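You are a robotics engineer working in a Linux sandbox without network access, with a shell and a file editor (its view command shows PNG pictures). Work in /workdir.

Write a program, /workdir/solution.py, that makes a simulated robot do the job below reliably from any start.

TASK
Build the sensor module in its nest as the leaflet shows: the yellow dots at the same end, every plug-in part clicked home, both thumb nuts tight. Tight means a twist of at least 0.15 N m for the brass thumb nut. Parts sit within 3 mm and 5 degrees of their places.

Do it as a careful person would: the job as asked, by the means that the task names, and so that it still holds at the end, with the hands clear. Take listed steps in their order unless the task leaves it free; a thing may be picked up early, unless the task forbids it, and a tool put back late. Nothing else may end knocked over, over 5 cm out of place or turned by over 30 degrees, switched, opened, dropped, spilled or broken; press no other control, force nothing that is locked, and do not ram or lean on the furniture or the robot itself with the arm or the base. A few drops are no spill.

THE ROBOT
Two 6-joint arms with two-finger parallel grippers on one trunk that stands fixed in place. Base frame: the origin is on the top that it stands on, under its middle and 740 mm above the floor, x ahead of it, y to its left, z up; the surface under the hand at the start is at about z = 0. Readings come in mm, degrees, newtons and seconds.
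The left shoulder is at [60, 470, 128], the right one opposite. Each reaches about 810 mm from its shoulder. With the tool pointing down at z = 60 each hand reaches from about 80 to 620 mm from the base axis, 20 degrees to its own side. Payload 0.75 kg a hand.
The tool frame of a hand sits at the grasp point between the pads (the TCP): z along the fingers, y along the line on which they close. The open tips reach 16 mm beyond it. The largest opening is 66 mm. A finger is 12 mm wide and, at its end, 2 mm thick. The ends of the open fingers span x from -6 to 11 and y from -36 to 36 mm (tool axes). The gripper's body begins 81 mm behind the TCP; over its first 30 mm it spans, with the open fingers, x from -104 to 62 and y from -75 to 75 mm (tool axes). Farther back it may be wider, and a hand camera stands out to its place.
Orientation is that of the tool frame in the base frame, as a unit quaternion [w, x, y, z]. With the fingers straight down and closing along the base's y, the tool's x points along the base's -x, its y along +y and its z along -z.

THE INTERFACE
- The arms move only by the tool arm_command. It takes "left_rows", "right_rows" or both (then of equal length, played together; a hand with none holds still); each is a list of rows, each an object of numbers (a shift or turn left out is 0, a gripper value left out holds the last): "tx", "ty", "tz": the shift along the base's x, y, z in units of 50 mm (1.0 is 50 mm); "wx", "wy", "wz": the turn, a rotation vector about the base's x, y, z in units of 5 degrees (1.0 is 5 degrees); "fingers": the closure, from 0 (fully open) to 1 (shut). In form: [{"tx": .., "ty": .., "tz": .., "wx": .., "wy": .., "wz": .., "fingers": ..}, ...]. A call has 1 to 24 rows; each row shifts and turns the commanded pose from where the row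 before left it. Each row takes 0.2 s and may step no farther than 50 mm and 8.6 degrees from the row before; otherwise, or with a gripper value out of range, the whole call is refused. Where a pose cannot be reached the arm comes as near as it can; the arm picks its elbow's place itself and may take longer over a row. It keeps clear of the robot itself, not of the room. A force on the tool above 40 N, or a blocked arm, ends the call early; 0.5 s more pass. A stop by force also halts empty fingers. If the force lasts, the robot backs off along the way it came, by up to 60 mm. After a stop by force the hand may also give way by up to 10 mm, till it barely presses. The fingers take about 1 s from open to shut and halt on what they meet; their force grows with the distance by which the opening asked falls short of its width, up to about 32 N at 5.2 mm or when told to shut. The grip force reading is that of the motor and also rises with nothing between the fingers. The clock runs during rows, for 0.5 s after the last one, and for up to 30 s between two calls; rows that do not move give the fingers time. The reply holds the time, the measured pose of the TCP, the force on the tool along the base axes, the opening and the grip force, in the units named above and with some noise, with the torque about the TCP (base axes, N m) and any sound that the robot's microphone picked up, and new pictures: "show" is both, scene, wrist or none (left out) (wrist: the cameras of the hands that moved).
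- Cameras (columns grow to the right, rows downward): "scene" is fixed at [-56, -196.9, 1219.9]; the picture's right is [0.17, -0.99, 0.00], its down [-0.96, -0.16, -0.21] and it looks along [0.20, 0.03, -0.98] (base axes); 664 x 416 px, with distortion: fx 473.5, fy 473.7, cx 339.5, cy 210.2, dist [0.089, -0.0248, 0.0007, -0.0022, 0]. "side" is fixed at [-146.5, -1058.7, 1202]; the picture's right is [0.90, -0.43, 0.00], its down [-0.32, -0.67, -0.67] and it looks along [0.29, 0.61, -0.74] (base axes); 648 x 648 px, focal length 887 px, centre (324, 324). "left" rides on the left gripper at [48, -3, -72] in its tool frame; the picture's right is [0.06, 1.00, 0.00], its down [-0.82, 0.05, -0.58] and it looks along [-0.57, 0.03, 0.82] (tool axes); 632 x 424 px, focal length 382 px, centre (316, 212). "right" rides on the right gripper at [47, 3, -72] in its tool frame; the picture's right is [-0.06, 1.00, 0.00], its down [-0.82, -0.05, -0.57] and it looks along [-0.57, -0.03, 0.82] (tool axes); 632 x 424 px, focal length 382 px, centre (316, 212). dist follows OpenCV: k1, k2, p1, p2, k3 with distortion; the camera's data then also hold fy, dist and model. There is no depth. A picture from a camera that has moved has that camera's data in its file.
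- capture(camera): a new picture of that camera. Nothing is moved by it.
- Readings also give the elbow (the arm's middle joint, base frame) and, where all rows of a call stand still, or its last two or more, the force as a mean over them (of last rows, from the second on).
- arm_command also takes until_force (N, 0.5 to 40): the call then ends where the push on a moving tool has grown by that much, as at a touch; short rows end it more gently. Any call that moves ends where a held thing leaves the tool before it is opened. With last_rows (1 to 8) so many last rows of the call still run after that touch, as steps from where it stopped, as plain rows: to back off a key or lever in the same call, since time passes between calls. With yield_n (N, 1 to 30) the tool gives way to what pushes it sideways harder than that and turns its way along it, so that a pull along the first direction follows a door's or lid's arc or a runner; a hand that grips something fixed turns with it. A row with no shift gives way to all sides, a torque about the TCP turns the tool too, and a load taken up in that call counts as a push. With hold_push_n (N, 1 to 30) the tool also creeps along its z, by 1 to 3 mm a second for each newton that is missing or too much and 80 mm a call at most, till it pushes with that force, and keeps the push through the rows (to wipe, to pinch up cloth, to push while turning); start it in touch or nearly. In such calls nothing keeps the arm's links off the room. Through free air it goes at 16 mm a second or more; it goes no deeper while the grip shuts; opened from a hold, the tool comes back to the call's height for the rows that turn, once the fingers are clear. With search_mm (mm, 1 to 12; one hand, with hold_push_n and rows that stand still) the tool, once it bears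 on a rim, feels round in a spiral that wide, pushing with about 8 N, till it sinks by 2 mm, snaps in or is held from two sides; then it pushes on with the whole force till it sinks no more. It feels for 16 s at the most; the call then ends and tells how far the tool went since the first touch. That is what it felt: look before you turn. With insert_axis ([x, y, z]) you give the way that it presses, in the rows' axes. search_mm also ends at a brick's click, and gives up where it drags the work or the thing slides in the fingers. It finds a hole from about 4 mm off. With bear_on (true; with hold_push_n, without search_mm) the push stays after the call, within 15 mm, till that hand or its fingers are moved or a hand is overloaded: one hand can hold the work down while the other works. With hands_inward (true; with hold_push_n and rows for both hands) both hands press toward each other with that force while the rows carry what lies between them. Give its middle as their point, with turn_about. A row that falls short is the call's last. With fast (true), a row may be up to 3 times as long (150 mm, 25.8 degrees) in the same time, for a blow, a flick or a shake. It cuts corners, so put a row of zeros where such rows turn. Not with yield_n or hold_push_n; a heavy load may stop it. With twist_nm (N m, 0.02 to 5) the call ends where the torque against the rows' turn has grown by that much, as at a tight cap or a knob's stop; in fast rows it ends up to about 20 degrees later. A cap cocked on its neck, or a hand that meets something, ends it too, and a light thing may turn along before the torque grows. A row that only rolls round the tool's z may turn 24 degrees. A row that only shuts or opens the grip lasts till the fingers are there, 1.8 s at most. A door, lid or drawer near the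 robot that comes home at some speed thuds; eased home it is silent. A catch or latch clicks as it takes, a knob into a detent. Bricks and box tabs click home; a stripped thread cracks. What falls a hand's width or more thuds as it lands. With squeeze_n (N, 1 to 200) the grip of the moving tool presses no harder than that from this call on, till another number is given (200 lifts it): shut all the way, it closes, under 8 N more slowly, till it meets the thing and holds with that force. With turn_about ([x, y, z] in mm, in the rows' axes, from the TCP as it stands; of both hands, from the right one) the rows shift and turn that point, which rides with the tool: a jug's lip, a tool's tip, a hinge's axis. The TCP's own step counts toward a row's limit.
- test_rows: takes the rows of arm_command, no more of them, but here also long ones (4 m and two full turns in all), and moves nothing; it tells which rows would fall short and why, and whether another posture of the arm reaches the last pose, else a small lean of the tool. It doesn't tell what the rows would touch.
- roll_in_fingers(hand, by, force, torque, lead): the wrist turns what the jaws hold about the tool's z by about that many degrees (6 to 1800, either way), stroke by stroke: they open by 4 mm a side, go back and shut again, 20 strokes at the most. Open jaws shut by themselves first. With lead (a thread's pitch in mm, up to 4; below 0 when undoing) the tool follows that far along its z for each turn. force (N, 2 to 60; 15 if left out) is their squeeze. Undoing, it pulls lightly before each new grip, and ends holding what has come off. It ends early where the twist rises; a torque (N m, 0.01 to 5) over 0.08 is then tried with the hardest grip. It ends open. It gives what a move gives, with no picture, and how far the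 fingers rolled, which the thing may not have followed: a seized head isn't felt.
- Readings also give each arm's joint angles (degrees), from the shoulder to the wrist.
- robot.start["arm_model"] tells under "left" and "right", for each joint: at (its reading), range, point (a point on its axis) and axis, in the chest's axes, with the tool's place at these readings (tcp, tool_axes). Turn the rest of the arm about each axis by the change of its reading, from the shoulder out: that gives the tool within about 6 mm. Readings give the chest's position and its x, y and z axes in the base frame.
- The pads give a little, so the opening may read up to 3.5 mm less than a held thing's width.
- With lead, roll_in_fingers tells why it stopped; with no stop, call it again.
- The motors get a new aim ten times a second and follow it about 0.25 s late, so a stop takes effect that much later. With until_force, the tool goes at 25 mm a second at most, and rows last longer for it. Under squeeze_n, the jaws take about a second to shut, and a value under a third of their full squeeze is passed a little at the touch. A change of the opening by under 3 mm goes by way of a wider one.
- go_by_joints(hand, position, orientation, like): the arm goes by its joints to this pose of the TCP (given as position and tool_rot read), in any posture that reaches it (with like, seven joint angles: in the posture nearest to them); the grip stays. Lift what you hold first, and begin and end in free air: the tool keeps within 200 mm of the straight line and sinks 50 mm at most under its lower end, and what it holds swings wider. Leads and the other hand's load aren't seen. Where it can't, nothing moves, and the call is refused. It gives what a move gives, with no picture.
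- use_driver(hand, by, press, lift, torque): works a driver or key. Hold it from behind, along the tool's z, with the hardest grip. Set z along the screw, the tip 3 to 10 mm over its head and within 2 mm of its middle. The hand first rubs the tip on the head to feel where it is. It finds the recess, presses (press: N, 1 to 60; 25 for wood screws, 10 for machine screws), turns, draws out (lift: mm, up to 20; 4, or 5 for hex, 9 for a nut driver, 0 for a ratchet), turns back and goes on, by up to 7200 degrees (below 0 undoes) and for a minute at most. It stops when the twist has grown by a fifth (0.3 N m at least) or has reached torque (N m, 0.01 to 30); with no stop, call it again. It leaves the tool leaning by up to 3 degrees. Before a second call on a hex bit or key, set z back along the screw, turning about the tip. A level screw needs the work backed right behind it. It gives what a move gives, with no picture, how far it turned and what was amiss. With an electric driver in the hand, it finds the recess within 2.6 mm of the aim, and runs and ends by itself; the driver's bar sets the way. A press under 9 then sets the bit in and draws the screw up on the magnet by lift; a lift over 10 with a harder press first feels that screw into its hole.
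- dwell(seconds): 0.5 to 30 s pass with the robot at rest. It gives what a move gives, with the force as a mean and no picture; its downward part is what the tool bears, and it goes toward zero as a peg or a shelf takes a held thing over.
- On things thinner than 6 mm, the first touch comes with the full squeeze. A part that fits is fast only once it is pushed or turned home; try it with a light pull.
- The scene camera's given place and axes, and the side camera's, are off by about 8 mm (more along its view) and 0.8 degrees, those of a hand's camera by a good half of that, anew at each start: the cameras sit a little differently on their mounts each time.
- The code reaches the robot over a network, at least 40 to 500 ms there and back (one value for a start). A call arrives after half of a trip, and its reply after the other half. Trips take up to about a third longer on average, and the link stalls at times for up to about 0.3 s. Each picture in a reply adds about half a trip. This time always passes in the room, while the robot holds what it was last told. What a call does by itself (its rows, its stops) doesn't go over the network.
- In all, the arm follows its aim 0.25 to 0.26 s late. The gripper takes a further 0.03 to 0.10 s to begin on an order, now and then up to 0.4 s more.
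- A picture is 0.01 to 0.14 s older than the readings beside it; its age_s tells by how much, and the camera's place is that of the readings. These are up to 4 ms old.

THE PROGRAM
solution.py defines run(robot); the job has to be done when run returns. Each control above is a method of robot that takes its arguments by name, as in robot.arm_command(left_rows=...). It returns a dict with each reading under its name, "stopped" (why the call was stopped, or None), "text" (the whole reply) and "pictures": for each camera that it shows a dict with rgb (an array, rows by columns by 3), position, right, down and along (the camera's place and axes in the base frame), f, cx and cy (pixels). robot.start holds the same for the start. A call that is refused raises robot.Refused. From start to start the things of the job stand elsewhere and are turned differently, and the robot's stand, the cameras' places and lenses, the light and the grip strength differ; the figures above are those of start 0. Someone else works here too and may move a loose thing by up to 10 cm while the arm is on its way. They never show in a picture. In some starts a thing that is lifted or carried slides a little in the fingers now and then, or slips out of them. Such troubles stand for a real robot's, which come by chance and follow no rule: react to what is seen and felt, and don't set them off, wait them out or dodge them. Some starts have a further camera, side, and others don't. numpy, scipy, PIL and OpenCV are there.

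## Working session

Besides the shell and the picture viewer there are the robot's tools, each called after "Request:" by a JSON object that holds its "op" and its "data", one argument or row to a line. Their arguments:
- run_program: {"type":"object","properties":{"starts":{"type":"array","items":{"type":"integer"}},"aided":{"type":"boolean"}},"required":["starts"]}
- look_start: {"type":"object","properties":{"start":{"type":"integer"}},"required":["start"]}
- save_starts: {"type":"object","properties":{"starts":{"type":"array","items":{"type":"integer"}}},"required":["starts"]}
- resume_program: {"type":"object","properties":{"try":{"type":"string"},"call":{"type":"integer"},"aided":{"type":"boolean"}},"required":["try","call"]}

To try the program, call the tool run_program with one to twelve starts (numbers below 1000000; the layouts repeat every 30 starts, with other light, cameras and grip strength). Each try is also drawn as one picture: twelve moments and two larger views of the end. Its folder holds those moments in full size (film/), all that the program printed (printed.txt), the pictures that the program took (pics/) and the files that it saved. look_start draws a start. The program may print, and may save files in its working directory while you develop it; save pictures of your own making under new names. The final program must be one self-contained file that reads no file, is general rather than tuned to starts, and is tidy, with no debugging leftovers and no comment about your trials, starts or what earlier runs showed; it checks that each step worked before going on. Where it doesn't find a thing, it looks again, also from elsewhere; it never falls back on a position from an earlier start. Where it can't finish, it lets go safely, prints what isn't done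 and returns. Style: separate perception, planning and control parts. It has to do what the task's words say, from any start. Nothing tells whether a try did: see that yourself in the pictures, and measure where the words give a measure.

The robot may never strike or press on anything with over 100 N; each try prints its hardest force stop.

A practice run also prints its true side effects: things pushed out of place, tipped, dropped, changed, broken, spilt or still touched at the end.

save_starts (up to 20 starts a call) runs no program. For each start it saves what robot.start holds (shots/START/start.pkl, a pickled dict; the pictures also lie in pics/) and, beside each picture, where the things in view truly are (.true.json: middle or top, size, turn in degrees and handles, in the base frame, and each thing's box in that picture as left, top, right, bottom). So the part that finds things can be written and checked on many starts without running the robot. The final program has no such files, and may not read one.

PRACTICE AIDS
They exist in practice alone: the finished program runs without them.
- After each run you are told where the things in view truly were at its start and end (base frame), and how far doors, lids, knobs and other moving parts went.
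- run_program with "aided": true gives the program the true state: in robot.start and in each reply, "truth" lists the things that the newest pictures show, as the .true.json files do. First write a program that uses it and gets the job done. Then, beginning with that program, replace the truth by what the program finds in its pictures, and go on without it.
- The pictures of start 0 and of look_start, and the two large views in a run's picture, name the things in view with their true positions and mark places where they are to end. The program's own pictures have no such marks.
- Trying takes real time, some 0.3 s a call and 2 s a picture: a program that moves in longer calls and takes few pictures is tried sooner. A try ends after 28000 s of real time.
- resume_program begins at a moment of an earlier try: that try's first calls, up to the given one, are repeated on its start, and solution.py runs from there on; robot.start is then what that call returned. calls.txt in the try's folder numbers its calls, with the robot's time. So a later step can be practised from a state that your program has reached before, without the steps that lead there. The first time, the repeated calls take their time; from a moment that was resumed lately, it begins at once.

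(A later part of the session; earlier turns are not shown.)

```bash
cd /workdir; for s in 152 242; do echo "== $s"; grep -v "miss\|follow" runs/043_start$s/log.txt | sed -n '/^#3[5-9]/,/SETBACK/p' | sed 's/stops so far.*//' | cut -c1-140 | awk '/PULL/{p=$0;getline;print p,$0;next} /r20.* w 1[01].*\]  *$/{next} /l r2 .* w 2[56]/{next} {print}' | head -56; done
```

```text
== 152
#35 t103.5 arm_co r r5  [312.6 165.4  25.8] w 0.0 F [14. 27. 18.]  
#36 t109.2 arm_co l r24  [293.8 266.8 148.8] w 26.0 F [ 8. -9.  4.]  
#37 t111.8 arm_co l r9  [231.1 209.9  53.5] w 26.0 F [ 0. -0.  5.]  
  fit refit spacer sup0.86 n62 [ 0.9 -0.7  0.3 -0.   0.1 -0. ] v003_refit_spacer.jpg
#41 t116.8 arm_co l r1  [231.3 208.5  31.4] w 10.7 F [ 1. -3. 10.]  
  PULL 7 [231.  208.   32.1] 10.7 [-1.3, -0.4, -18.5] [4.7, 9.6, 18.0]   TRUE [239.0, 207.0, 16.0] tilt 1 yaw 0.0 [9.0, 24.0]
  PULL 9 [231.1 207.7  32.4] 10.7 [-2.5, -2.0, -14.8] [3.3, 7.3, 19.3]   TRUE [239.0, 206.0, 17.0] tilt 1 yaw 0.0 [10.0, 24.0]
  PULL 11 [231.5 207.   33. ] 10.8 [-1.5, -1.5, -18.1] [2.5, 6.1, 20.0]   TRUE [239.0, 206.0, 17.0] tilt 2 yaw 0.0 [10.0, 24.0]
  PULL 11 [231.9 206.5  33.6] 10.8 [-5.1, 1.9, -16.1] [2.2, 3.9, 19.1]   TRUE [239.0, 205.0, 18.0] tilt 2 yaw 0.0 [10.0, 25.0]
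  PULL 13 [232.1 206.4  34.3] 10.8 [-1.4, -7.0, -14.1] [2.4, 3.6, 19.3]   TRUE [239.0, 205.0, 18.0] tilt 3 yaw 0.0 [11.0, 25.0]
  PULL 13 [232.5 206.3  35. ] 10.9 [-5.5, 4.3, -16.0] [2.5, 1.6, 20.2]   TRUE [240.0, 205.0, 19.0] tilt 5 yaw 0.0 [11.0, 26.0]
  PULL 15 [232.7 206.2  37.1] 10.8 [-2.4, -3.4, -12.2] [1.8, 1.4, 19.2]   TRUE [240.0, 205.0, 19.0] tilt 3 yaw 0.0 [11.0, 26.0]
#49 t152.7 arm_co l r2  [233.2 206.4  37.1] w 10.8 F [-2.  4.  3.]  
#50 t154.7 arm_co l r1  [233.  206.6  36.8] w 25.7 F [ 1.  2. -2.]  
#51 t156.3 arm_co l r4  [232.3 208.2  63.2] w 25.7 F [ -0.   1. -11.]  
#52 t158.2 arm_co r r5  [313.8 163.1  25.9] w 0.0 F [-4. -6. 19.]  
#53 t160.6 arm_co l r8  [232.7 206.9  51.9] w 25.7 F [ 0. -2.  7.]  
  fit refit spacer sup0.88 n69 [ 2.6 -2.2  0.4  0.  -0.  -0. ] v004_refit_spacer.jpg
#57 t165.4 arm_co l r1  [233.3 206.   31.7] w 11.1 F [-0.  1.  7.]  
#58 t170.4 arm_co l r20  [234.8 206.5  35.4] w 5.2 F [-6.  4. -1.]  
  PULL 7 [234.4 206.4  35.6] 5.2 [-6.4, 3.7, -1.0] [-1.2, -2.3, 19.6]   TRUE [242.0, 209.0, 16.0] tilt 11 yaw -6.0 [8.0, 24.0]
#59 t171.7 arm_co l r2  [234.8 206.5  35.8] w 4.9 F [ 1. -7.  3.]  
#60 t173.1 arm_co l r1  [231.8 202.6  36.6] w 23.7 F [-6. -7. -0.]  
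#61 t174.7 arm_co l r4  [230.  212.6  44. ] w 25.7 F [ 0. -1.  3.] stopped in row 4 (left hand): the force on the tool passed its limit at 4
#62 t175.8 arm_co l r1  [229.2 212.8  43.5] w 34.2 F [-2.  3.  1.]  
#63 t177.6 arm_co l r5  [224.7 220.8  90.3] w 34.1 F [  2.  -4. -35.]  
#64 t178.6 go_by_ l r0  [225.  220.5  91.6] w 34.1 F [ 3. -1. -2.]  
#65 t180.7 arm_co l r24  [245.3 233.3 121.8] w 33.1 F [ 3. -4.  4.] stopped in row 7 (left hand): the force on the tool passed its limit at 
#66 t182.3 arm_co r r4  [303.5 182.  113.8] w 0.0 F [ 1.  0. -8.]  heard: thud, thud 
#67 t183.3 go_by_ r r0  [303.1 182.4 114.2] w 0.0 F [ 6. 12.  1.]  
#68 t189.0 arm_co r r24  [ 350.3 -510.7  286.5] w 0.0 F [14. -1.  6.]  
#69 t190.4 arm_co r r3  [ 288.3 -571.2  300. ] w 0.0 F [12. -4.  7.]  
SETBACK the left arm stopped: stopped in row 4 (left hand): the force on the tool passed its limit at 40 N (the readings are from after the 
== 242
#35 t110.3 arm_co l r24  [301.1 276.8 151.9] w 25.9 F [ 10. -10.   4.]  
#36 t113.1 arm_co l r10  [232.2 209.   50.8] w 25.9 F [ 2. -2.  7.]  
  fit refit spacer sup0.88 n63 [ 0.9 -0.4  0.4 -0.   0.  -0. ] v003_refit_spacer.jpg
#41 t119.4 arm_co l r1  [231.  209.8  31.5] w 10.8 F [-5.  9.  2.]  
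  PULL 7 [230.4 209.2  32.2] 10.8 [0.4, -2.4, -12.8] [2.4, 5.7, 19.6]   TRUE [239.0, 207.0, 16.0] tilt 1 yaw 0.0 [9.0, 24.0]
  PULL 9 [230.6 209.   32.3] 10.8 [-0.6, -2.5, -12.9] [1.7, 3.4, 19.2]   TRUE [239.0, 207.0, 17.0] tilt 1 yaw 0.0 [10.0, 24.0]
  PULL 11 [230.8 208.5  33. ] 10.8 [-1.5, 3.0, -17.7] [0.3, 1.4, 20.4]   TRUE [239.0, 206.0, 17.0] tilt 1 yaw 0.0 [10.0, 24.0]
  PULL 11 [230.9 208.2  33.2] 10.8 [2.0, -7.5, -13.1] [1.3, 2.4, 20.3]   TRUE [239.0, 206.0, 18.0] tilt 2 yaw 0.0 [10.0, 25.0]
  PULL 13 [231.1 208.2  33.9] 10.8 [-0.1, -1.3, -19.6] [0.5, 1.6, 20.5]   TRUE [239.0, 206.0, 18.0] tilt 3 yaw 0.0 [11.0, 25.0]
  PULL 13 [231.3 207.9  35. ] 10.8 [-2.6, 4.8, -15.6] [0.5, 0.6, 21.4]   TRUE [240.0, 206.0, 19.0] tilt 5 yaw 0.0 [11.0, 26.0]
  PULL 15 [232.4 207.2  36.5] 10.8 [-0.7, 2.6, -17.0] [0.4, 0.3, 21.4]   TRUE [240.0, 205.0, 19.0] tilt 4 yaw 1.0 [11.0, 26.0]
#49 t155.5 arm_co l r2  [232.8 207.7  36.2] w 10.8 F [1. 0. 4.]  
#50 t157.1 arm_co l r1  [232.3 207.1  36.3] w 25.9 F [ 2. -4.  0.]  
#51 t158.7 arm_co l r4  [231.7 208.2  62. ] w 25.9 F [ -1.   0. -11.]  
#52 t160.7 arm_co r r5  [314.4 163.4  25.8] w 0.0 F [ -6. -10.  16.]  
#53 t163.1 arm_co l r8  [231.2 208.5  50.6] w 25.9 F [ 0. -4.  8.]  
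  fit refit spacer sup0.86 n71 [ 1.4 -2.   0.4  0.1 -0.  -0. ] v004_refit_spacer.jpg
#57 t168.2 arm_co l r1  [232.3 207.7  31.2] w 10.8 F [-2. -0. 10.]  
  PULL 7 [232.  207.1  32.1] 11.1 [-0.2, 1.2, -11.7] [-2.4, -4.9, 19.0]   TRUE [240.0, 205.0, 19.0] tilt 5 yaw 1.0 [11.0, 26.0]
  PULL 9 [232.6 206.8  33.7] 10.8 [-3.6, 3.2, -9.5] [-1.4, -3.1, 18.6]   TRUE [240.0, 205.0, 19.0] tilt 4 yaw 1.0 [11.0, 27.0]
  PULL 11 [233.4 206.9  34.9] 10.8 [0.0, -4.0, -10.4] [-1.2, -1.8, 18.8]   TRUE [240.0, 206.0, 19.0] tilt 6 yaw 1.0 [11.0, 27.0]
  PULL 11 [233.3 206.3  36.7] 10.8 [-1.4, 3.4, -10.0] [0.2, -1.4, 19.0]   TRUE [240.0, 205.0, 19.0] tilt 4 yaw 1.0 [11.0, 26.0]
#62 t189.5 arm_co l r2  [233.8 206.7  36.3] w 10.8 F [ 2. -7.  4.]  
#63 t191.3 arm_co l r1  [234.2 206.6  36.3] w 25.9 F [-0.  1. -1.]  
#64 t192.9 arm_co l r4  [233.3 207.8  62.1] w 25.9 F [ 1.  2. -9.]  
#65 t194.9 arm_co r r5  [314.5 165.   25.9] w 0.0 F [ 4.  8. 16.]  
#66 t197.3 arm_co l r8  [232.7 207.7  52.2] w 25.9 F [ 0. -3.  7.]  
  fit refit spacer sup0.85 n70 [ 0.2 -0.   0.4  0.  -0.  -0. ] v005_refit_spacer.jpg
#70 t202.6 arm_co l r1  [232.3 207.7  31.2] w 10.8 F [-3.  2.  8.]  
  PULL 7 [232.6 206.5  32.6] 11.1 [-2.1, 4.0, -8.2] [4.8, 7.4, 19.2]   TRUE [240.0, 205.0, 19.0] tilt 5 yaw 1.0 [11.0, 27.0]
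  PULL 9 [233.1 206.2  33.8] 10.8 [-1.4, -1.1, -8.5] [3.4, 6.0, 18.7]   TRUE [240.0, 205.0, 19.0] tilt 6 yaw 1.0 [11.0, 27.0]
  PULL 11 [233.2 205.9  35.5] 11.1 [0.2, 0.8, -10.4] [3.9, 2.9, 18.7]   TRUE [240.0, 205.0, 19.0] tilt 5 yaw 1.0 [11.0, 27.0]
#74 t218.8 arm_co l r2  [233.8 206.2  35.1] w 10.8 F [0. 2. 3.]  
#75 t220.1 arm_co l r1  [233.6 206.7  34.9] w 25.9 F [-2.  6. -2.]  
#76 t221.6 arm_co l r4  [233.2 207.5  60.4] w 25.9 F [  1.   1. -10.]  
#77 t223.7 arm_co r r5  [313.4 163.8  25.9] w 0.0 F [ 6. 10. 18.]  
#78 t226.1 arm_co l r8  [232.9 206.4  51.5] w 25.9 F [ 1. -2.  9.]  
  fit refit spacer sup0.86 n71 [-0.6 -0.7  0.3  0.  -0.1  0. ] v006_refit_spacer.jpg
#83 t232.5 arm_co l r1  [231.8 206.8  31.3] w 10.8 F [-5. 10.  5.]  
  PULL 7 [231.7 205.7  32.8] 10.8 [-2.5, 2.8, -8.1] [2.0, 3.2, 20.6]   TRUE [239.0, 204.0, 19.0] tilt 7 yaw 2.0 [11.0, 27.0]
  PULL 9 [232.  205.   33.9] 11.1 [2.6, -6.3, -7.5] [2.6, 4.3, 19.9]   TRUE [239.0, 204.0, 19.0] tilt 6 yaw 2.0 [11.0, 27.0]
  PULL 11 [232.8 205.   35.4] 10.8 [-2.7, 3.0, -10.4] [2.2, 3.0, 22.1]   TRUE [239.0, 204.0, 19.0] tilt 6 yaw 2.0 [11.0, 27.0]
#87 t248.8 arm_co l r2  [233.3 205.   35.3] w 11.1 F [-0.  2. -2.]  
#88 t250.0 arm_co l r1  [233.3 203.9  35.6] w 25.9 F [ 1. -4.  2.]  
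#89 t251.6 arm_co l r4  [233.2 204.9  61. ] w 25.9 F [ -1.   1. -10.]  
#90 t253.6 arm_co r r5  [314.  163.9  25.7] w 0.0 F [-4. -7. 16.]  
#91 t256.0 arm_co l r8  [233.  207.3  51.4] w 25.9 F [ 2. -2.  8.]  
  fit refit spacer sup0.89 n74 [-0.  -0.7  1.9  0.6 -3.4  0. ] v007_refit_spacer.jpg
#95 t261.3 arm_co l r1  [230.9 205.5  32.1] w 10.8 F [-2. -1.  6.]  
#96 t266.3 arm_co l r20  [235.6 207.9  35.1] w 4.6 F [  3.   9. -15.]  
  PULL 7 [235.  207.9  35.2] 4.6 [3.2, 9.2, -15.4] [-2.9, -9.6, 21.8]   TRUE [246.0, 202.0, 17.0] tilt 8 yaw -18.0 [9.0, 25.0]
#97 t267.6 arm_co l r2  [236.1 208.6  35.6] w 4.3 F [-2. -9. -3.]  
#98 t269.6 arm_co l r1  [240.4 218.4  36.4] w 25.9 F [ 3. -2. -6.] stopped in row 1 (left hand): the force on the tool passed its limit at 4
#99 t270.8 arm_co l r1  [242.8 221.8  36.8] w 31.9 F [ 3. -2. -1.]  
#100 t272.6 arm_co l r5  [236.7 227.   89.9] w 33.2 F [  1.   4. -23.]  
#101 t273.6 go_by_ l r0  [234.7 225.9  92.4] w 33.5 F [-3. -3. -1.]  
```

```bash
cd /workdir && ls && cat dev/cfg.py && diff -r bak/src12 src | head -400
```

```text
bak
dev
mk.sh
mont.py
pics
runs
shots
solution.py
src
start0
truth.py
RESUME={}
STEPS=lambda s,S:s[:1]
LIMIT=8
SKIP=8
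def AFTER(m,S):
    fd=Job.find
    def find(s,kind,awkward=()):
        for t in s.bench.of_kind('spacer'):
            if norm(t.middle[:2]-[239,208])>30: t.doubt=30
        return fd(s,kind,awkward)
    Job.find=find
diff -r bak/src12/b2_models.py src/b2_models.py
98a99,105
> def hand_shape():
>     """A shut hand in its tool frame, with some room to spare."""
>     fingers = [box(34 + 0.57 * back, 36 + 0.9 * back, -6 - back, 16 - back, FINGER, 2 - 0.08 * back) for back in (0, 22, 44, 66)]
>     return Solid(fingers + [box(82, 168, -120, -73, FINGER, 3), box(190, 80, -143, -62, FINGER, -17),
>                             box(106, 106, -330, -111, FINGER)])
> 
> 
114c121
<     "leaflet": leaflet_shape(),
---
>     "leaflet": leaflet_shape(), "hand": hand_shape(),
diff -r bak/src12/c5_parts.py src/c5_parts.py
36a37,43
> def wedged(thing, tray):
>     """Whether a ring-shaped part stands in the walls of one of the tray's holders."""
>     place, holders = apply(inverse(tray.frame), thing.middle)[:2], np.array(HOLDERS)
>     within = (np.abs(place - holders[:, :2]) < holders[:, 2:] / 2 + 5).all(1).any()
>     return bool(within and thing.kind in ROUND and abs(thing.frame[2, 2]) > 0.8)
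> 
> 
149c156
< def identify(view, blob, others, kinds=None, tries=10):
---
> def identify(view, blob, others, tries=10):
151c158
<     options = sorted((guess for kind in kinds or KINDS_OF_COLOUR[blob.colour] for guess in guesses(view, blob, kind)),
---
>     options = sorted((guess for kind in KINDS_OF_COLOUR[blob.colour] for guess in guesses(view, blob, kind)),
diff -r bak/src12/d2_clearance.py src/d2_clearance.py
12a13
> NOTHING = np.zeros((0, 3))
135,139c136,137
< def viewpoint(arm, target, distance, terrain, spin=None, azimuth=None, carried=np.zeros((0, 3))):
<     """A posture from which the hand's camera looks steeply at a place, or None.
< 
<     `spin` is the roll that the wrist should have, `azimuth` the direction in which the camera should look.
<     """
---
> def viewpoint(arm, target, distance, terrain, spin=None):
>     """A posture from which the hand's camera looks steeply at a place, or None; `spin` is the roll wished for."""
150d147
<             cost += 0 if azimuth is None else abs(wrapped(heading(rotation @ sight) - azimuth)) / 15
153c150
<         if terrain.margin(arm_points(kinematics, joints, carried) - 20 * Z) >= 16:
---
>         if terrain.margin(arm_points(kinematics, joints, NOTHING) - 20 * Z) >= 16:
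diff -r bak/src12/d3_grasps.py src/d3_grasps.py
117,118c117,121
< def holds(arms, thing, terrain, seated=False):
<     """The best hold of each arm for each grasp of a part; when seated, only grasps that can put it in."""
---
> def holds(arms, thing, terrain, seated=False, across=np.zeros(3)):
>     """The best hold of each arm for each grasp of a part; when seated, only grasps that can put it in.
> 
>     Given a direction, the fingers are to close across it as nearly as they can.
>     """
134c137,138
<                     cost = verdict[1] + 0.1 * lift + 2 * abs(grasp[2, 1]) + (seating_cost(arm, raised, thing) if seated else 0)
---
>                     cost = verdict[1] + 0.1 * lift + 2 * abs(grasp[2, 1]) + 20 * (tool[:3, 1] @ across) ** 2
>                     cost += seating_cost(arm, raised, thing) if seated else 0
150a155,194
> 
> 
> def leverage(tray, pulled, pressed):
>     """How many times harder than a pull on the tray a press must be, for it not to tip over any of its edges."""
>     edges = np.array([tray.solid.low[:2], tray.solid.high[:2]])
>     pulled, pressed = (np.abs(apply(inverse(tray.frame), point)[:2] - edges) for point in (pulled, pressed))
>     return (pulled / pressed).max()
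> 
> 
> def presses(arm, tray, place, terrain):
>     """The poses in which an arm's shut fingers can hold the tray down against a pull at a place, each with its cost."""
>     low, high = tray.solid.low[:2] + 8, tray.solid.high[:2] - 8
>     for tip in apply(tray.frame, face_points([*low, TRAY_TOP], [high[0], low[1], TRAY_TOP], [low[0], high[1], TRAY_TOP], 13)):
>         ratio = leverage(tray, place, tip)
>         if ratio > 1.7 or not 45 < norm(tip - place) < 110:
>             continue
>         for lean, aside, roll in itertools.product((33, 46), (-15, 0, 15), (0, 90, -90)):
>             rotation = tool_down(heading(tip - arm.kinematics.shoulder) + aside, lean) @ turn(Z * roll)
>             tool = pose(tip - rotation @ [PAD[0], 0, TIP], rotation)
>             joints = arm.kinematics.solve(tool)
>             if joints is not None and terrain.room(shifted(tool, 6 * Z), 0.0, 0.0) >= 4:
>                 gap = min(Thing("hand", tool).distance(place + 100 * Z)[0], 80)
>                 yield 8 * ratio + max(60 - joints[2], 0) / 10 + abs(aside) / 30 - gap / 10, tool
> 
> 
> def plan_pull(arms, thing, tray, bench):
>     """For a wedged part: the arm that holds the tray down, the pose of its tool, and the other arm's hold of the part.
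> 
>     The fingers had best close across the holder, so that the part can rock out of it along its walls.
>     """
>     terrain, plans = Terrain(bench.things), []
>     for helper, puller in (arms, arms[::-1]):
>         for cost, tool in sorted(presses(helper, tray, thing.middle, terrain), key=lambda press: press[0])[:25]:
>             narrowed = Terrain(bench.without(thing) + [Thing("hand", tool)])
>             for hold in holds([puller], thing, narrowed, across=tray.frame[:3, 0]).values():
>                 if leeway(puller.kinematics, overhead(puller.kinematics, hold.tool, NOTHING), narrowed, NOTHING) >= 0:
>                     plans.append((cost + hold.cost, helper, tool, hold))
>     if not plans:
>         raise Setback(f"the {thing.kind} is wedged, and there is no room to hold the tray down")
>     return min(plans, key=lambda plan: plan[0])[1:]
diff -r bak/src12/e1_arm.py src/e1_arm.py
27c27
<         self.robot, self.side = robot, side
---
>         self.robot, self.side, self.partner = robot, side, None
66c66
<         """Gives the arm a commanded pose that is known here; the hand must be in free air."""
---
>         """Gives the arm a commanded pose that is known here, at the place where it is."""
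73a74,80
>     def regain(self):
>         """If the commanded pose isn't known, lifts the hand into free air and anchors it there."""
>         if self.command is None:
>             with contextlib.suppress(Setback):
>                 self.play([{"tz": 0.3}] * int(np.clip((150 - self.tool[2, 3]) / 15, 1, 5)))
>             self.anchor()
> 
96c103
<         """Plays rows and notes what is heard meanwhile."""
---
>         """Plays rows and notes what is heard meanwhile; after a stop, neither arm's commanded pose is known."""
102c109,110
<                 self.command = None
---
>                 self.command = self.partner.command = None
>                 self.partner.take(self.reply)
105a114,115
>         if self.command is None:
>             self.anchor()
diff -r bak/src12/f1_look.py src/f1_look.py
5d4
< NOTHING = np.zeros((0, 3))
25a25
>         self.arms[0].partner, self.arms[1].partner = self.arms[::-1]
40,41c40
<         if arm.command is None:
<             arm.anchor()
---
>         arm.regain()
53c52
<     def look_at(self, target, distance, arms=None, **wishes):
---
>     def look_at(self, target, distance, arms=None, spin=None):
58c57
<             joints = viewpoint(arm, np.asarray(target, float), distance, terrain, **wishes)
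---
>             joints = viewpoint(arm, np.asarray(target, float), distance, terrain, spin)
119,122c118,122
<                 shot = self.look_at(apply(calibration.nest, (near_end * along, 0, 20)), distance, [arm], spin=spin)
<                 if shot is not None:
<                     take_in(shot)
<                     shots.append(shot)
---
>                 with contextlib.suppress(Setback):
>                     shot = self.look_at(apply(calibration.nest, (near_end * along, 0, 20)), distance, [arm], spin=spin)
>                     if shot is not None:
>                         take_in(shot)
>                         shots.append(shot)
diff -r bak/src12/f2_handle.py src/f2_handle.py
4a5,21
> # the forces with which a wedged part is pulled, one after the other, and with which the tray is held down meanwhile
> PULLS, HOLD_DOWN = (7, 9, 11, 11, 13, 13, 15, 15), (2, 8, 14)
> 
> 
> def height_over(arm, home):
>     return arm.tool[2, 3] - home[2, 3]
> 
> 
> def distance_aside(arm, home):
>     return norm((arm.tool - home)[:2, 3])
> 
> 
> def plumb(arm, home, height):
>     """The pose at a height over `home`, but sideways where the tool is now."""
>     return shifted(home, (arm.tool - home)[:3, 3] * [1, 1, 0] + Z * height)
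> 
> 
23,24c40,41
<     def take(self, thing, hold):
<         """Grips a thing and lifts it."""
---
>     def seize(self, thing, hold):
>         """Takes a last look at a thing from close above, and grips it."""
47c64,68
<         arm.travel([arm.solve(shifted(tool, way * 30))], stride=12, rest=1, look=True)
---
> 
>     def lift(self):
>         """Lifts the gripped thing a little and makes sure that it has come along."""
>         arm = self.hold.arm
>         arm.travel([arm.solve(shifted(arm.tool, rising(arm.tool) * 30))], stride=12, rest=1, look=True)
49a71,116
>     def tug(self):
>         """Pulls harder and harder on the gripped thing, but not till the fingers slide off; tells if it came free."""
>         arm, low = self.hold.arm, self.hold.arm.tool
>         with contextlib.suppress(Setback):
>             for force in PULLS:
>                 height = height_over(arm, low)
>                 arm.step(shifted(low, Z * (height + 1)), Z * force, free=False, rest=18)
>                 if not self.still_holding() or 3.5 < height_over(arm, low) < height + 2.5:
>                     break
>                 if height_over(arm, low) > 10:
>                     return True
>             arm.step(arm.tool, free=False)
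>         return False
> 
>     def work_loose(self, thing, hold, helper, press):
>         """Draws a wedged part up bit by bit, with a new and deeper grip each time, and lifts it."""
>         floor = thing.frame[2, 3]
>         for _ in range(7):
>             helper.trace([(shifted(press, -Z * 0.5), force) for force in HOLD_DOWN], rest=2)
>             if abs(height_over(helper, press)) > 4:
>                 raise Setback("the fingers don't rest on the tray")
>             self.seize(thing, hold)
>             hold = replace(hold, tool=plumb(hold.arm, hold.tool, 0))
>             frame = shifted(thing.frame, Z * (floor + 3 - thing.frame[2, 3]))
>             if self.tug():
>                 return self.lift()
>             self.let_go(hold.arm, hold.opening).frame = frame
>         raise Setback(f"the {thing.kind} doesn't come loose")
> 
>     def pull_out(self, thing, tray):
>         """Takes a part that is wedged in the tray, while the other hand holds the tray down."""
>         helper, press, hold = plan_pull(self.arms, thing, tray, self.bench)
>         self.hover(helper, shifted(press, Z * 12), opening=0.0)
>         self.reach(helper, shifted(press, Z * 4), 0.8, 2)
>         self.bench.fixtures.append(Thing("hand", press))
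>         self.active = hold.arm
>         try:
>             self.work_loose(thing, hold, helper, press)
>         finally:
>             with contextlib.suppress(Setback):
>                 self.free_hand()
>                 self.use(helper)
>             self.bench.fixtures.pop()
>             self.active = helper
>             self.use(hold.arm)
> 
115c182
<         arm = self.active
---
>         arm = self.hold.arm
132,135c199
<         if arm.command is None:
<             with contextlib.suppress(Setback):
<                 arm.play([{"tz": 0.3}] * int(np.clip((150 - arm.tool[2, 3]) / 15, 1, 5)))
<             arm.anchor()
---
>         arm.regain()
diff -r bak/src12/f3_fit.py src/f3_fit.py
15,27d14
< def height_over(arm, home):
<     return arm.tool[2, 3] - home[2, 3]
< 
< 
< def distance_aside(arm, home):
<     return norm((arm.tool - home)[:2, 3])
< 
< 
< def plumb(arm, home, height):
<     """The pose at a height over `home`, but sideways where the tool is now."""
<     return shifted(home, (arm.tool - home)[:3, 3] * [1, 1, 0] + Z * height)
< 
< 
92,93d78
<         if arm.command is None:
<             arm.anchor()
diff -r bak/src12/g_job.py src/g_job.py
16a17,20
>         for tray in self.bench.of_kind("tray"):
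>             if wedged(thing, tray):
>                 self.pull_out(thing, tray)
>                 thing = self.put_down(self.plan(thing, {self.hold.key: self.hold}, seat, straight=False), checked=False)
26c30,31
<             self.take(thing, move.take)
---
>             self.seize(thing, move.take)
>             self.lift()
```

```bash
cd /workdir && cat src/f2_handle.py
```

```text
# =============================================================================
# Control: taking parts, carrying them and putting them down
# =============================================================================

# the forces with which a wedged part is pulled, one after the other, and with which the tray is held down meanwhile
PULLS, HOLD_DOWN = (7, 9, 11, 11, 13, 13, 15, 15), (2, 8, 14)


def height_over(arm, home):
    return arm.tool[2, 3] - home[2, 3]


def distance_aside(arm, home):
    return norm((arm.tool - home)[:2, 3])


def plumb(arm, home, height):
    """The pose at a height over `home`, but sideways where the tool is now."""
    return shifted(home, (arm.tool - home)[:3, 3] * [1, 1, 0] + Z * height)


class Handler(Mover):
    """Handles one part at a time; `grasp` is the pose of the held part in the tool frame."""

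    def __init__(self, robot):
        super().__init__(robot)
        self.held = self.hold = self.grasp = self.imprint = None

    def reach(self, arm, target, tolerance=0.4, tries=3):
        """Steps to a pose, so many times, and a few more while the miss is wide; tells if the way down was free."""
        for attempt in range(1, tries + 4):
            arm.step(target)
            miss = difference(target, arm.tool)
            if attempt > 1 and miss[2] < -3.5:
                return False
            if max(norm(miss[:3] * [1, 1, 0.4]), norm(miss[3:]) / 1.5) < tolerance * (1 if attempt < tries else 2.5):
                break
        return True

    def seize(self, thing, hold):
        """Takes a last look at a thing from close above, and grips it."""
        arm, way = hold.arm, rising(hold.tool)
        tips = apply(hold.tool, finger_points(hold.width, hold.opening))[:, 2].min()
        top = apply(thing.frame, GRIPS[thing.kind][0][2])[2] + 5 if thing.kind in LARGE else thing.corners[:, 2].max()
        height = max(top, tips + 10) + 10 + 10 * (thing.kind == "cover") - tips
        self.hover(arm, shifted(hold.tool, way * height), opening=hold.opening, rest=1, look=True)
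        fit = refit(arm.shot().view(), thing, self.bench.without(thing))
        if fit.support < 0.3:
            raise Setback(f"the {thing.kind} isn't where it was seen")
        if thing.kind != "cover" or norm(thing.at(fit.frame).middle - thing.middle) > 4:
            frame = nearest_likeness(thing.kind, fit.frame, thing.frame)
            hold, thing.frame = replace(hold, tool=frame @ inverse(thing.frame) @ hold.tool), frame
        tool = settled(hold.tool, hold.width, self.terrain(thing))
        self.reach(arm, shifted(tool, way * (height - 6)), 0.8, 2)
        if not self.reach(arm, tool, 0.7, 2):
            raise Setback(f"the fingers don't get down to the {thing.kind}")
        arm.grip(0.0, look=True)
        if not hold.width - 4.5 < arm.width < hold.width + 2:
            raise Setback(f"the fingers closed to {arm.width:.0f} mm on the {thing.kind}")
        self.held, self.hold, self.grasp = thing, hold, pinched(thing.kind, hold, inverse(arm.tool) @ thing.frame)
        self.bench.loose.remove(thing)
        thing.frame, thing.light = arm.tool @ self.grasp, 1.0 if thing.kind in LARGE else 0.65
        self.imprint = None if thing.kind in LARGE else Imprint(arm.shot(), thing)

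    def lift(self):
        """Lifts the gripped thing a little and makes sure that it has come along."""
        arm = self.hold.arm
        arm.travel([arm.solve(shifted(arm.tool, rising(arm.tool) * 30))], stride=12, rest=1, look=True)
        self.check_grasp(arm.shot(), refine=True)

    def tug(self):
        """Pulls harder and harder on the gripped thing, but not till the fingers slide off; tells if it came free."""
        arm, low = self.hold.arm, self.hold.arm.tool
        with contextlib.suppress(Setback):
            for force in PULLS:
                height = height_over(arm, low)
                arm.step(shifted(low, Z * (height + 1)), Z * force, free=False, rest=18)
                if not self.still_holding() or 3.5 < height_over(arm, low) < height + 2.5:
                    break
                if height_over(arm, low) > 10:
                    return True
            arm.step(arm.tool, free=False)
        return False

    def work_loose(self, thing, hold, helper, press):
        """Draws a wedged part up bit by bit, with a new and deeper grip each time, and lifts it."""
        floor = thing.frame[2, 3]
        for _ in range(7):
            helper.trace([(shifted(press, -Z * 0.5), force) for force in HOLD_DOWN], rest=2)
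            if abs(height_over(helper, press)) > 4:
                raise Setback("the fingers don't rest on the tray")
            self.seize(thing, hold)
            hold = replace(hold, tool=plumb(hold.arm, hold.tool, 0))
            frame = shifted(thing.frame, Z * (floor + 3 - thing.frame[2, 3]))
            if self.tug():
                return self.lift()
            self.let_go(hold.arm, hold.opening).frame = frame
        raise Setback(f"the {thing.kind} doesn't come loose")

    def pull_out(self, thing, tray):
        """Takes a part that is wedged in the tray, while the other hand holds the tray down."""
        helper, press, hold = plan_pull(self.arms, thing, tray, self.bench)
        self.hover(helper, shifted(press, Z * 12), opening=0.0)
        self.reach(helper, shifted(press, Z * 4), 0.8, 2)
        self.bench.fixtures.append(Thing("hand", press))
        self.active = hold.arm
        try:
            self.work_loose(thing, hold, helper, press)
        finally:
            with contextlib.suppress(Setback):
                self.free_hand()
                self.use(helper)
            self.bench.fixtures.pop()
            self.active = helper
            self.use(hold.arm)

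    def still_holding(self):
        return self.hold.arm.width > self.hold.width - 4.5

    def check_grasp(self, shot, refine=False):
        """Measures how the part sits in the fingers."""
        thing, tool = self.held, shot.tool
        motion, likeness = self.imprint.follow(shot) if self.imprint else (np.eye(4), 1.0)
        thing.frame, seen = tool @ motion @ self.grasp, likeness > 0.2
        if refine or not self.imprint:
            fit = fit_in_hand(shot, thing, self.bench.things)
            thing.frame, seen = fit.frame, seen and fit.support > (0.12 if self.imprint else 0.2)
        if not seen or not self.still_holding():
            raise Setback(f"the {thing.kind} has slipped")
        self.grasp, self.imprint = inverse(tool) @ thing.frame, self.imprint and Imprint(shot, thing)

    def tool_for(self, goal, like):
        """The tool's pose, near a planned one, that gives the held part a pose."""
        return nearest_likeness(self.held.kind, goal, like @ self.grasp) @ inverse(self.grasp)

    def load(self):
        """Points on the held part, in the tool frame."""
        return apply(self.grasp, spanned(Thing(self.held.kind, np.eye(4))))

    def carry(self, arm, tool):
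        """Takes the held part to a pose of the tool and looks."""
        self.hover(arm, tool, self.load(), rest=1, look=True)
        return arm.shot()

    def lift_off(self, arm, opening):
        """Opens the fingers, lifts them off and looks."""
        arm.grip(opening)
        arm.travel([arm.solve(shifted(arm.tool, rising(arm.tool) * 28))], stride=12, rest=1, look=True)

    def let_go(self, arm, opening):
        """Leaves the held thing where it is, as a loose one."""
        thing, self.held = self.held, None
        thing.frame, thing.light = arm.tool @ self.grasp, 1.0
        self.bench.loose.append(thing)
        self.lift_off(arm, opening)
        return thing

    def tool_on_bench(self, move):
        """The tool's pose that rests the held part on the bench, as nearly in the planned way as the hand can."""
        planned, wanted = move.give.tool, self.tool_for(move.goal, move.give.tool)
        step = difference(wanted, planned)
        tool = stepped(planned, step * min(15 / (norm(step[3:]) + 1e-6), 1))
        lowest = min(apply(tool, self.load())[:, 2].min(),
                     apply(tool, finger_points(move.give.width, move.give.opening))[:, 2].min() - 0.5)
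        return shifted(tool, -Z * lowest)

    def put_down(self, move, checked=True):
        """Stands the held part on the bench."""
        arm = move.give.arm
        shot = self.carry(arm, shifted(self.tool_on_bench(move), Z * 22))
        if checked:
            self.check_grasp(shot)
        tool = self.tool_on_bench(move)
        self.reach(arm, shifted(tool, Z * 4), 0.8, 2)
        arm.step(shifted(tool, -Z * 1.5), free=False)
        thing = self.let_go(arm, move.give.opening)
        thing.frame = nearest_likeness(thing.kind, move.goal, thing.frame)
        return thing

    def set_down(self):
        """Lowers the held part onto whatever is under it, and lets go."""
        arm = self.hold.arm
        points = apply(arm.tool, np.vstack([self.load(), finger_points(arm.width, self.hold.opening)]))
        drop = max((points[:, 2] - self.terrain().heights(points)[0]).min(), 0)
        arm.travel([arm.solve(shifted(arm.tool, -Z * drop * share)) for share in (0.5, 1)], stride=12)
        self.let_go(arm, self.hold.opening)

    def free_hand(self):
        """After a setback: lets go of what isn't held properly, notes what has fallen, and lifts the hand."""
        arm = self.active
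        if self.held is not None and not self.still_holding():
            thing, self.held = self.held, None
            place = apply(arm.tool @ self.grasp, thing.solid.middle)
            thing.frame, thing.light = shifted(thing.frame, (place - thing.middle) * [1, 1, 0]), 1.0
            thing.frame = shifted(thing.frame, -Z * thing.corners[:, 2].min())
            self.bench.loose.append(thing)
        if self.held is None and arm.width < OPEN - 5:
            arm.grip(arm.width + 8)
        arm.regain()
```

```bash
cd /workdir && cat src/g_job.py
```

```text
# =============================================================================
# The job
# =============================================================================

class Job(Fitter):
    def __init__(self, robot):
        super().__init__(robot)
        self.steps = leaflet_steps()

    def plan(self, thing, takes, seat, straight=True):
        terrain = self.terrain(thing)
        goal = self.bench.built_in(seat.on).frame @ seat.frame
        return plan_move(self.arms, thing.kind, takes, goal, terrain, free_spots(self.bench, terrain), straight)

    def bring(self, thing, seat, failed):
        """Brings a part to its seat, by way of the bench where it must be grasped anew."""
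        for tray in self.bench.of_kind("tray"):
            if wedged(thing, tray):
                self.pull_out(thing, tray)
                thing = self.put_down(self.plan(thing, {self.hold.key: self.hold}, seat, straight=False), checked=False)
        for _ in range(4):
            takes = holds(self.arms, thing, self.terrain(thing))
            for key, hold in takes.items():
                hold.cost += 4.0 * sum(key[:2] == other[:2] and abs(wrapped(key[2] - other[2])) < 7 for other in failed)
            move = self.plan(thing, takes, seat)
            if move.final and seat.kind in HIDING:
                self.hover(move.give.arm, shifted(move.give.tool, Z * HIDING[seat.kind]), opening=OPEN, rest=1, look=True)
                move.goal = self.sight(move.give.arm.shot(), seat)
            failed.append(move.take.key)
            self.seize(thing, move.take)
            self.lift()
            failed.pop()
            if move.final:
                return self.install(move, seat)
            thing = self.put_down(move)
        raise Setback(f"the {thing.kind} doesn't come to rest as planned")

    def recover(self, seat):
        """Leaves the working hand empty and free; a part that it still holds goes back on the bench."""
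        for last_resort in (False, False, True):
            with contextlib.suppress(Setback, self.robot.Refused):
                self.free_hand()
                if self.held is not None and last_resort:
                    self.set_down()
                elif self.held is not None:
                    self.put_down(self.plan(self.held, {self.hold.key: self.hold}, seat, straight=False), checked=False)
                return
        raise LookupError("the hand can't be freed")

    def fill(self, seat):
        """Does one step of the leaflet, trying again after setbacks."""
        failed, awkward = [], []
        for _ in range(10):
            self.active.heard = ""
            try:
                thing = self.find(seat.kind, awkward)
                awkward.append(thing.middle)
                return self.bring(thing, seat, failed)
            except (Setback, self.robot.Refused) as setback:
                print(f"{seat.kind}: {setback}")
                if seat.on == "board" and "snap" in self.active.heard:
                    self.count_in(thing, seat)
                    return self.recover(seat)
                self.recover(seat)
        raise LookupError(f"the {seat.kind} can't be put in")

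    def fasten(self, seat):
        """Tightens a nut that is on its stud, trying again after setbacks."""
        for _ in range(5):
            try:
                return self.tighten(seat)
            except (Setback, self.robot.Refused) as setback:
                print(f"nut: {setback}")
                self.recover(seat)
        raise LookupError("the nut can't be tightened")

    def build(self):
        self.survey()
        while self.steps:
            self.fill(self.steps[0])
            if self.steps[0].kind == "nut":
                self.fasten(self.steps[0])
            self.steps.pop(0)

    def finish(self):
        """Takes the hands clear of the work."""
        with contextlib.suppress(Setback, self.robot.Refused):
            self.free_hand()
            if self.held is not None:
                self.set_down()
            self.fly(self.active, stance(self.active, *PARKED), opening=OPEN)


def run(robot):
    job = Job(robot)
    try:
        job.build()
    except (LookupError, Setback) as trouble:
        print(f"Stopped: {trouble}. Not done: {', '.join(seat.kind for seat in job.steps)}.")
    job.finish()
```

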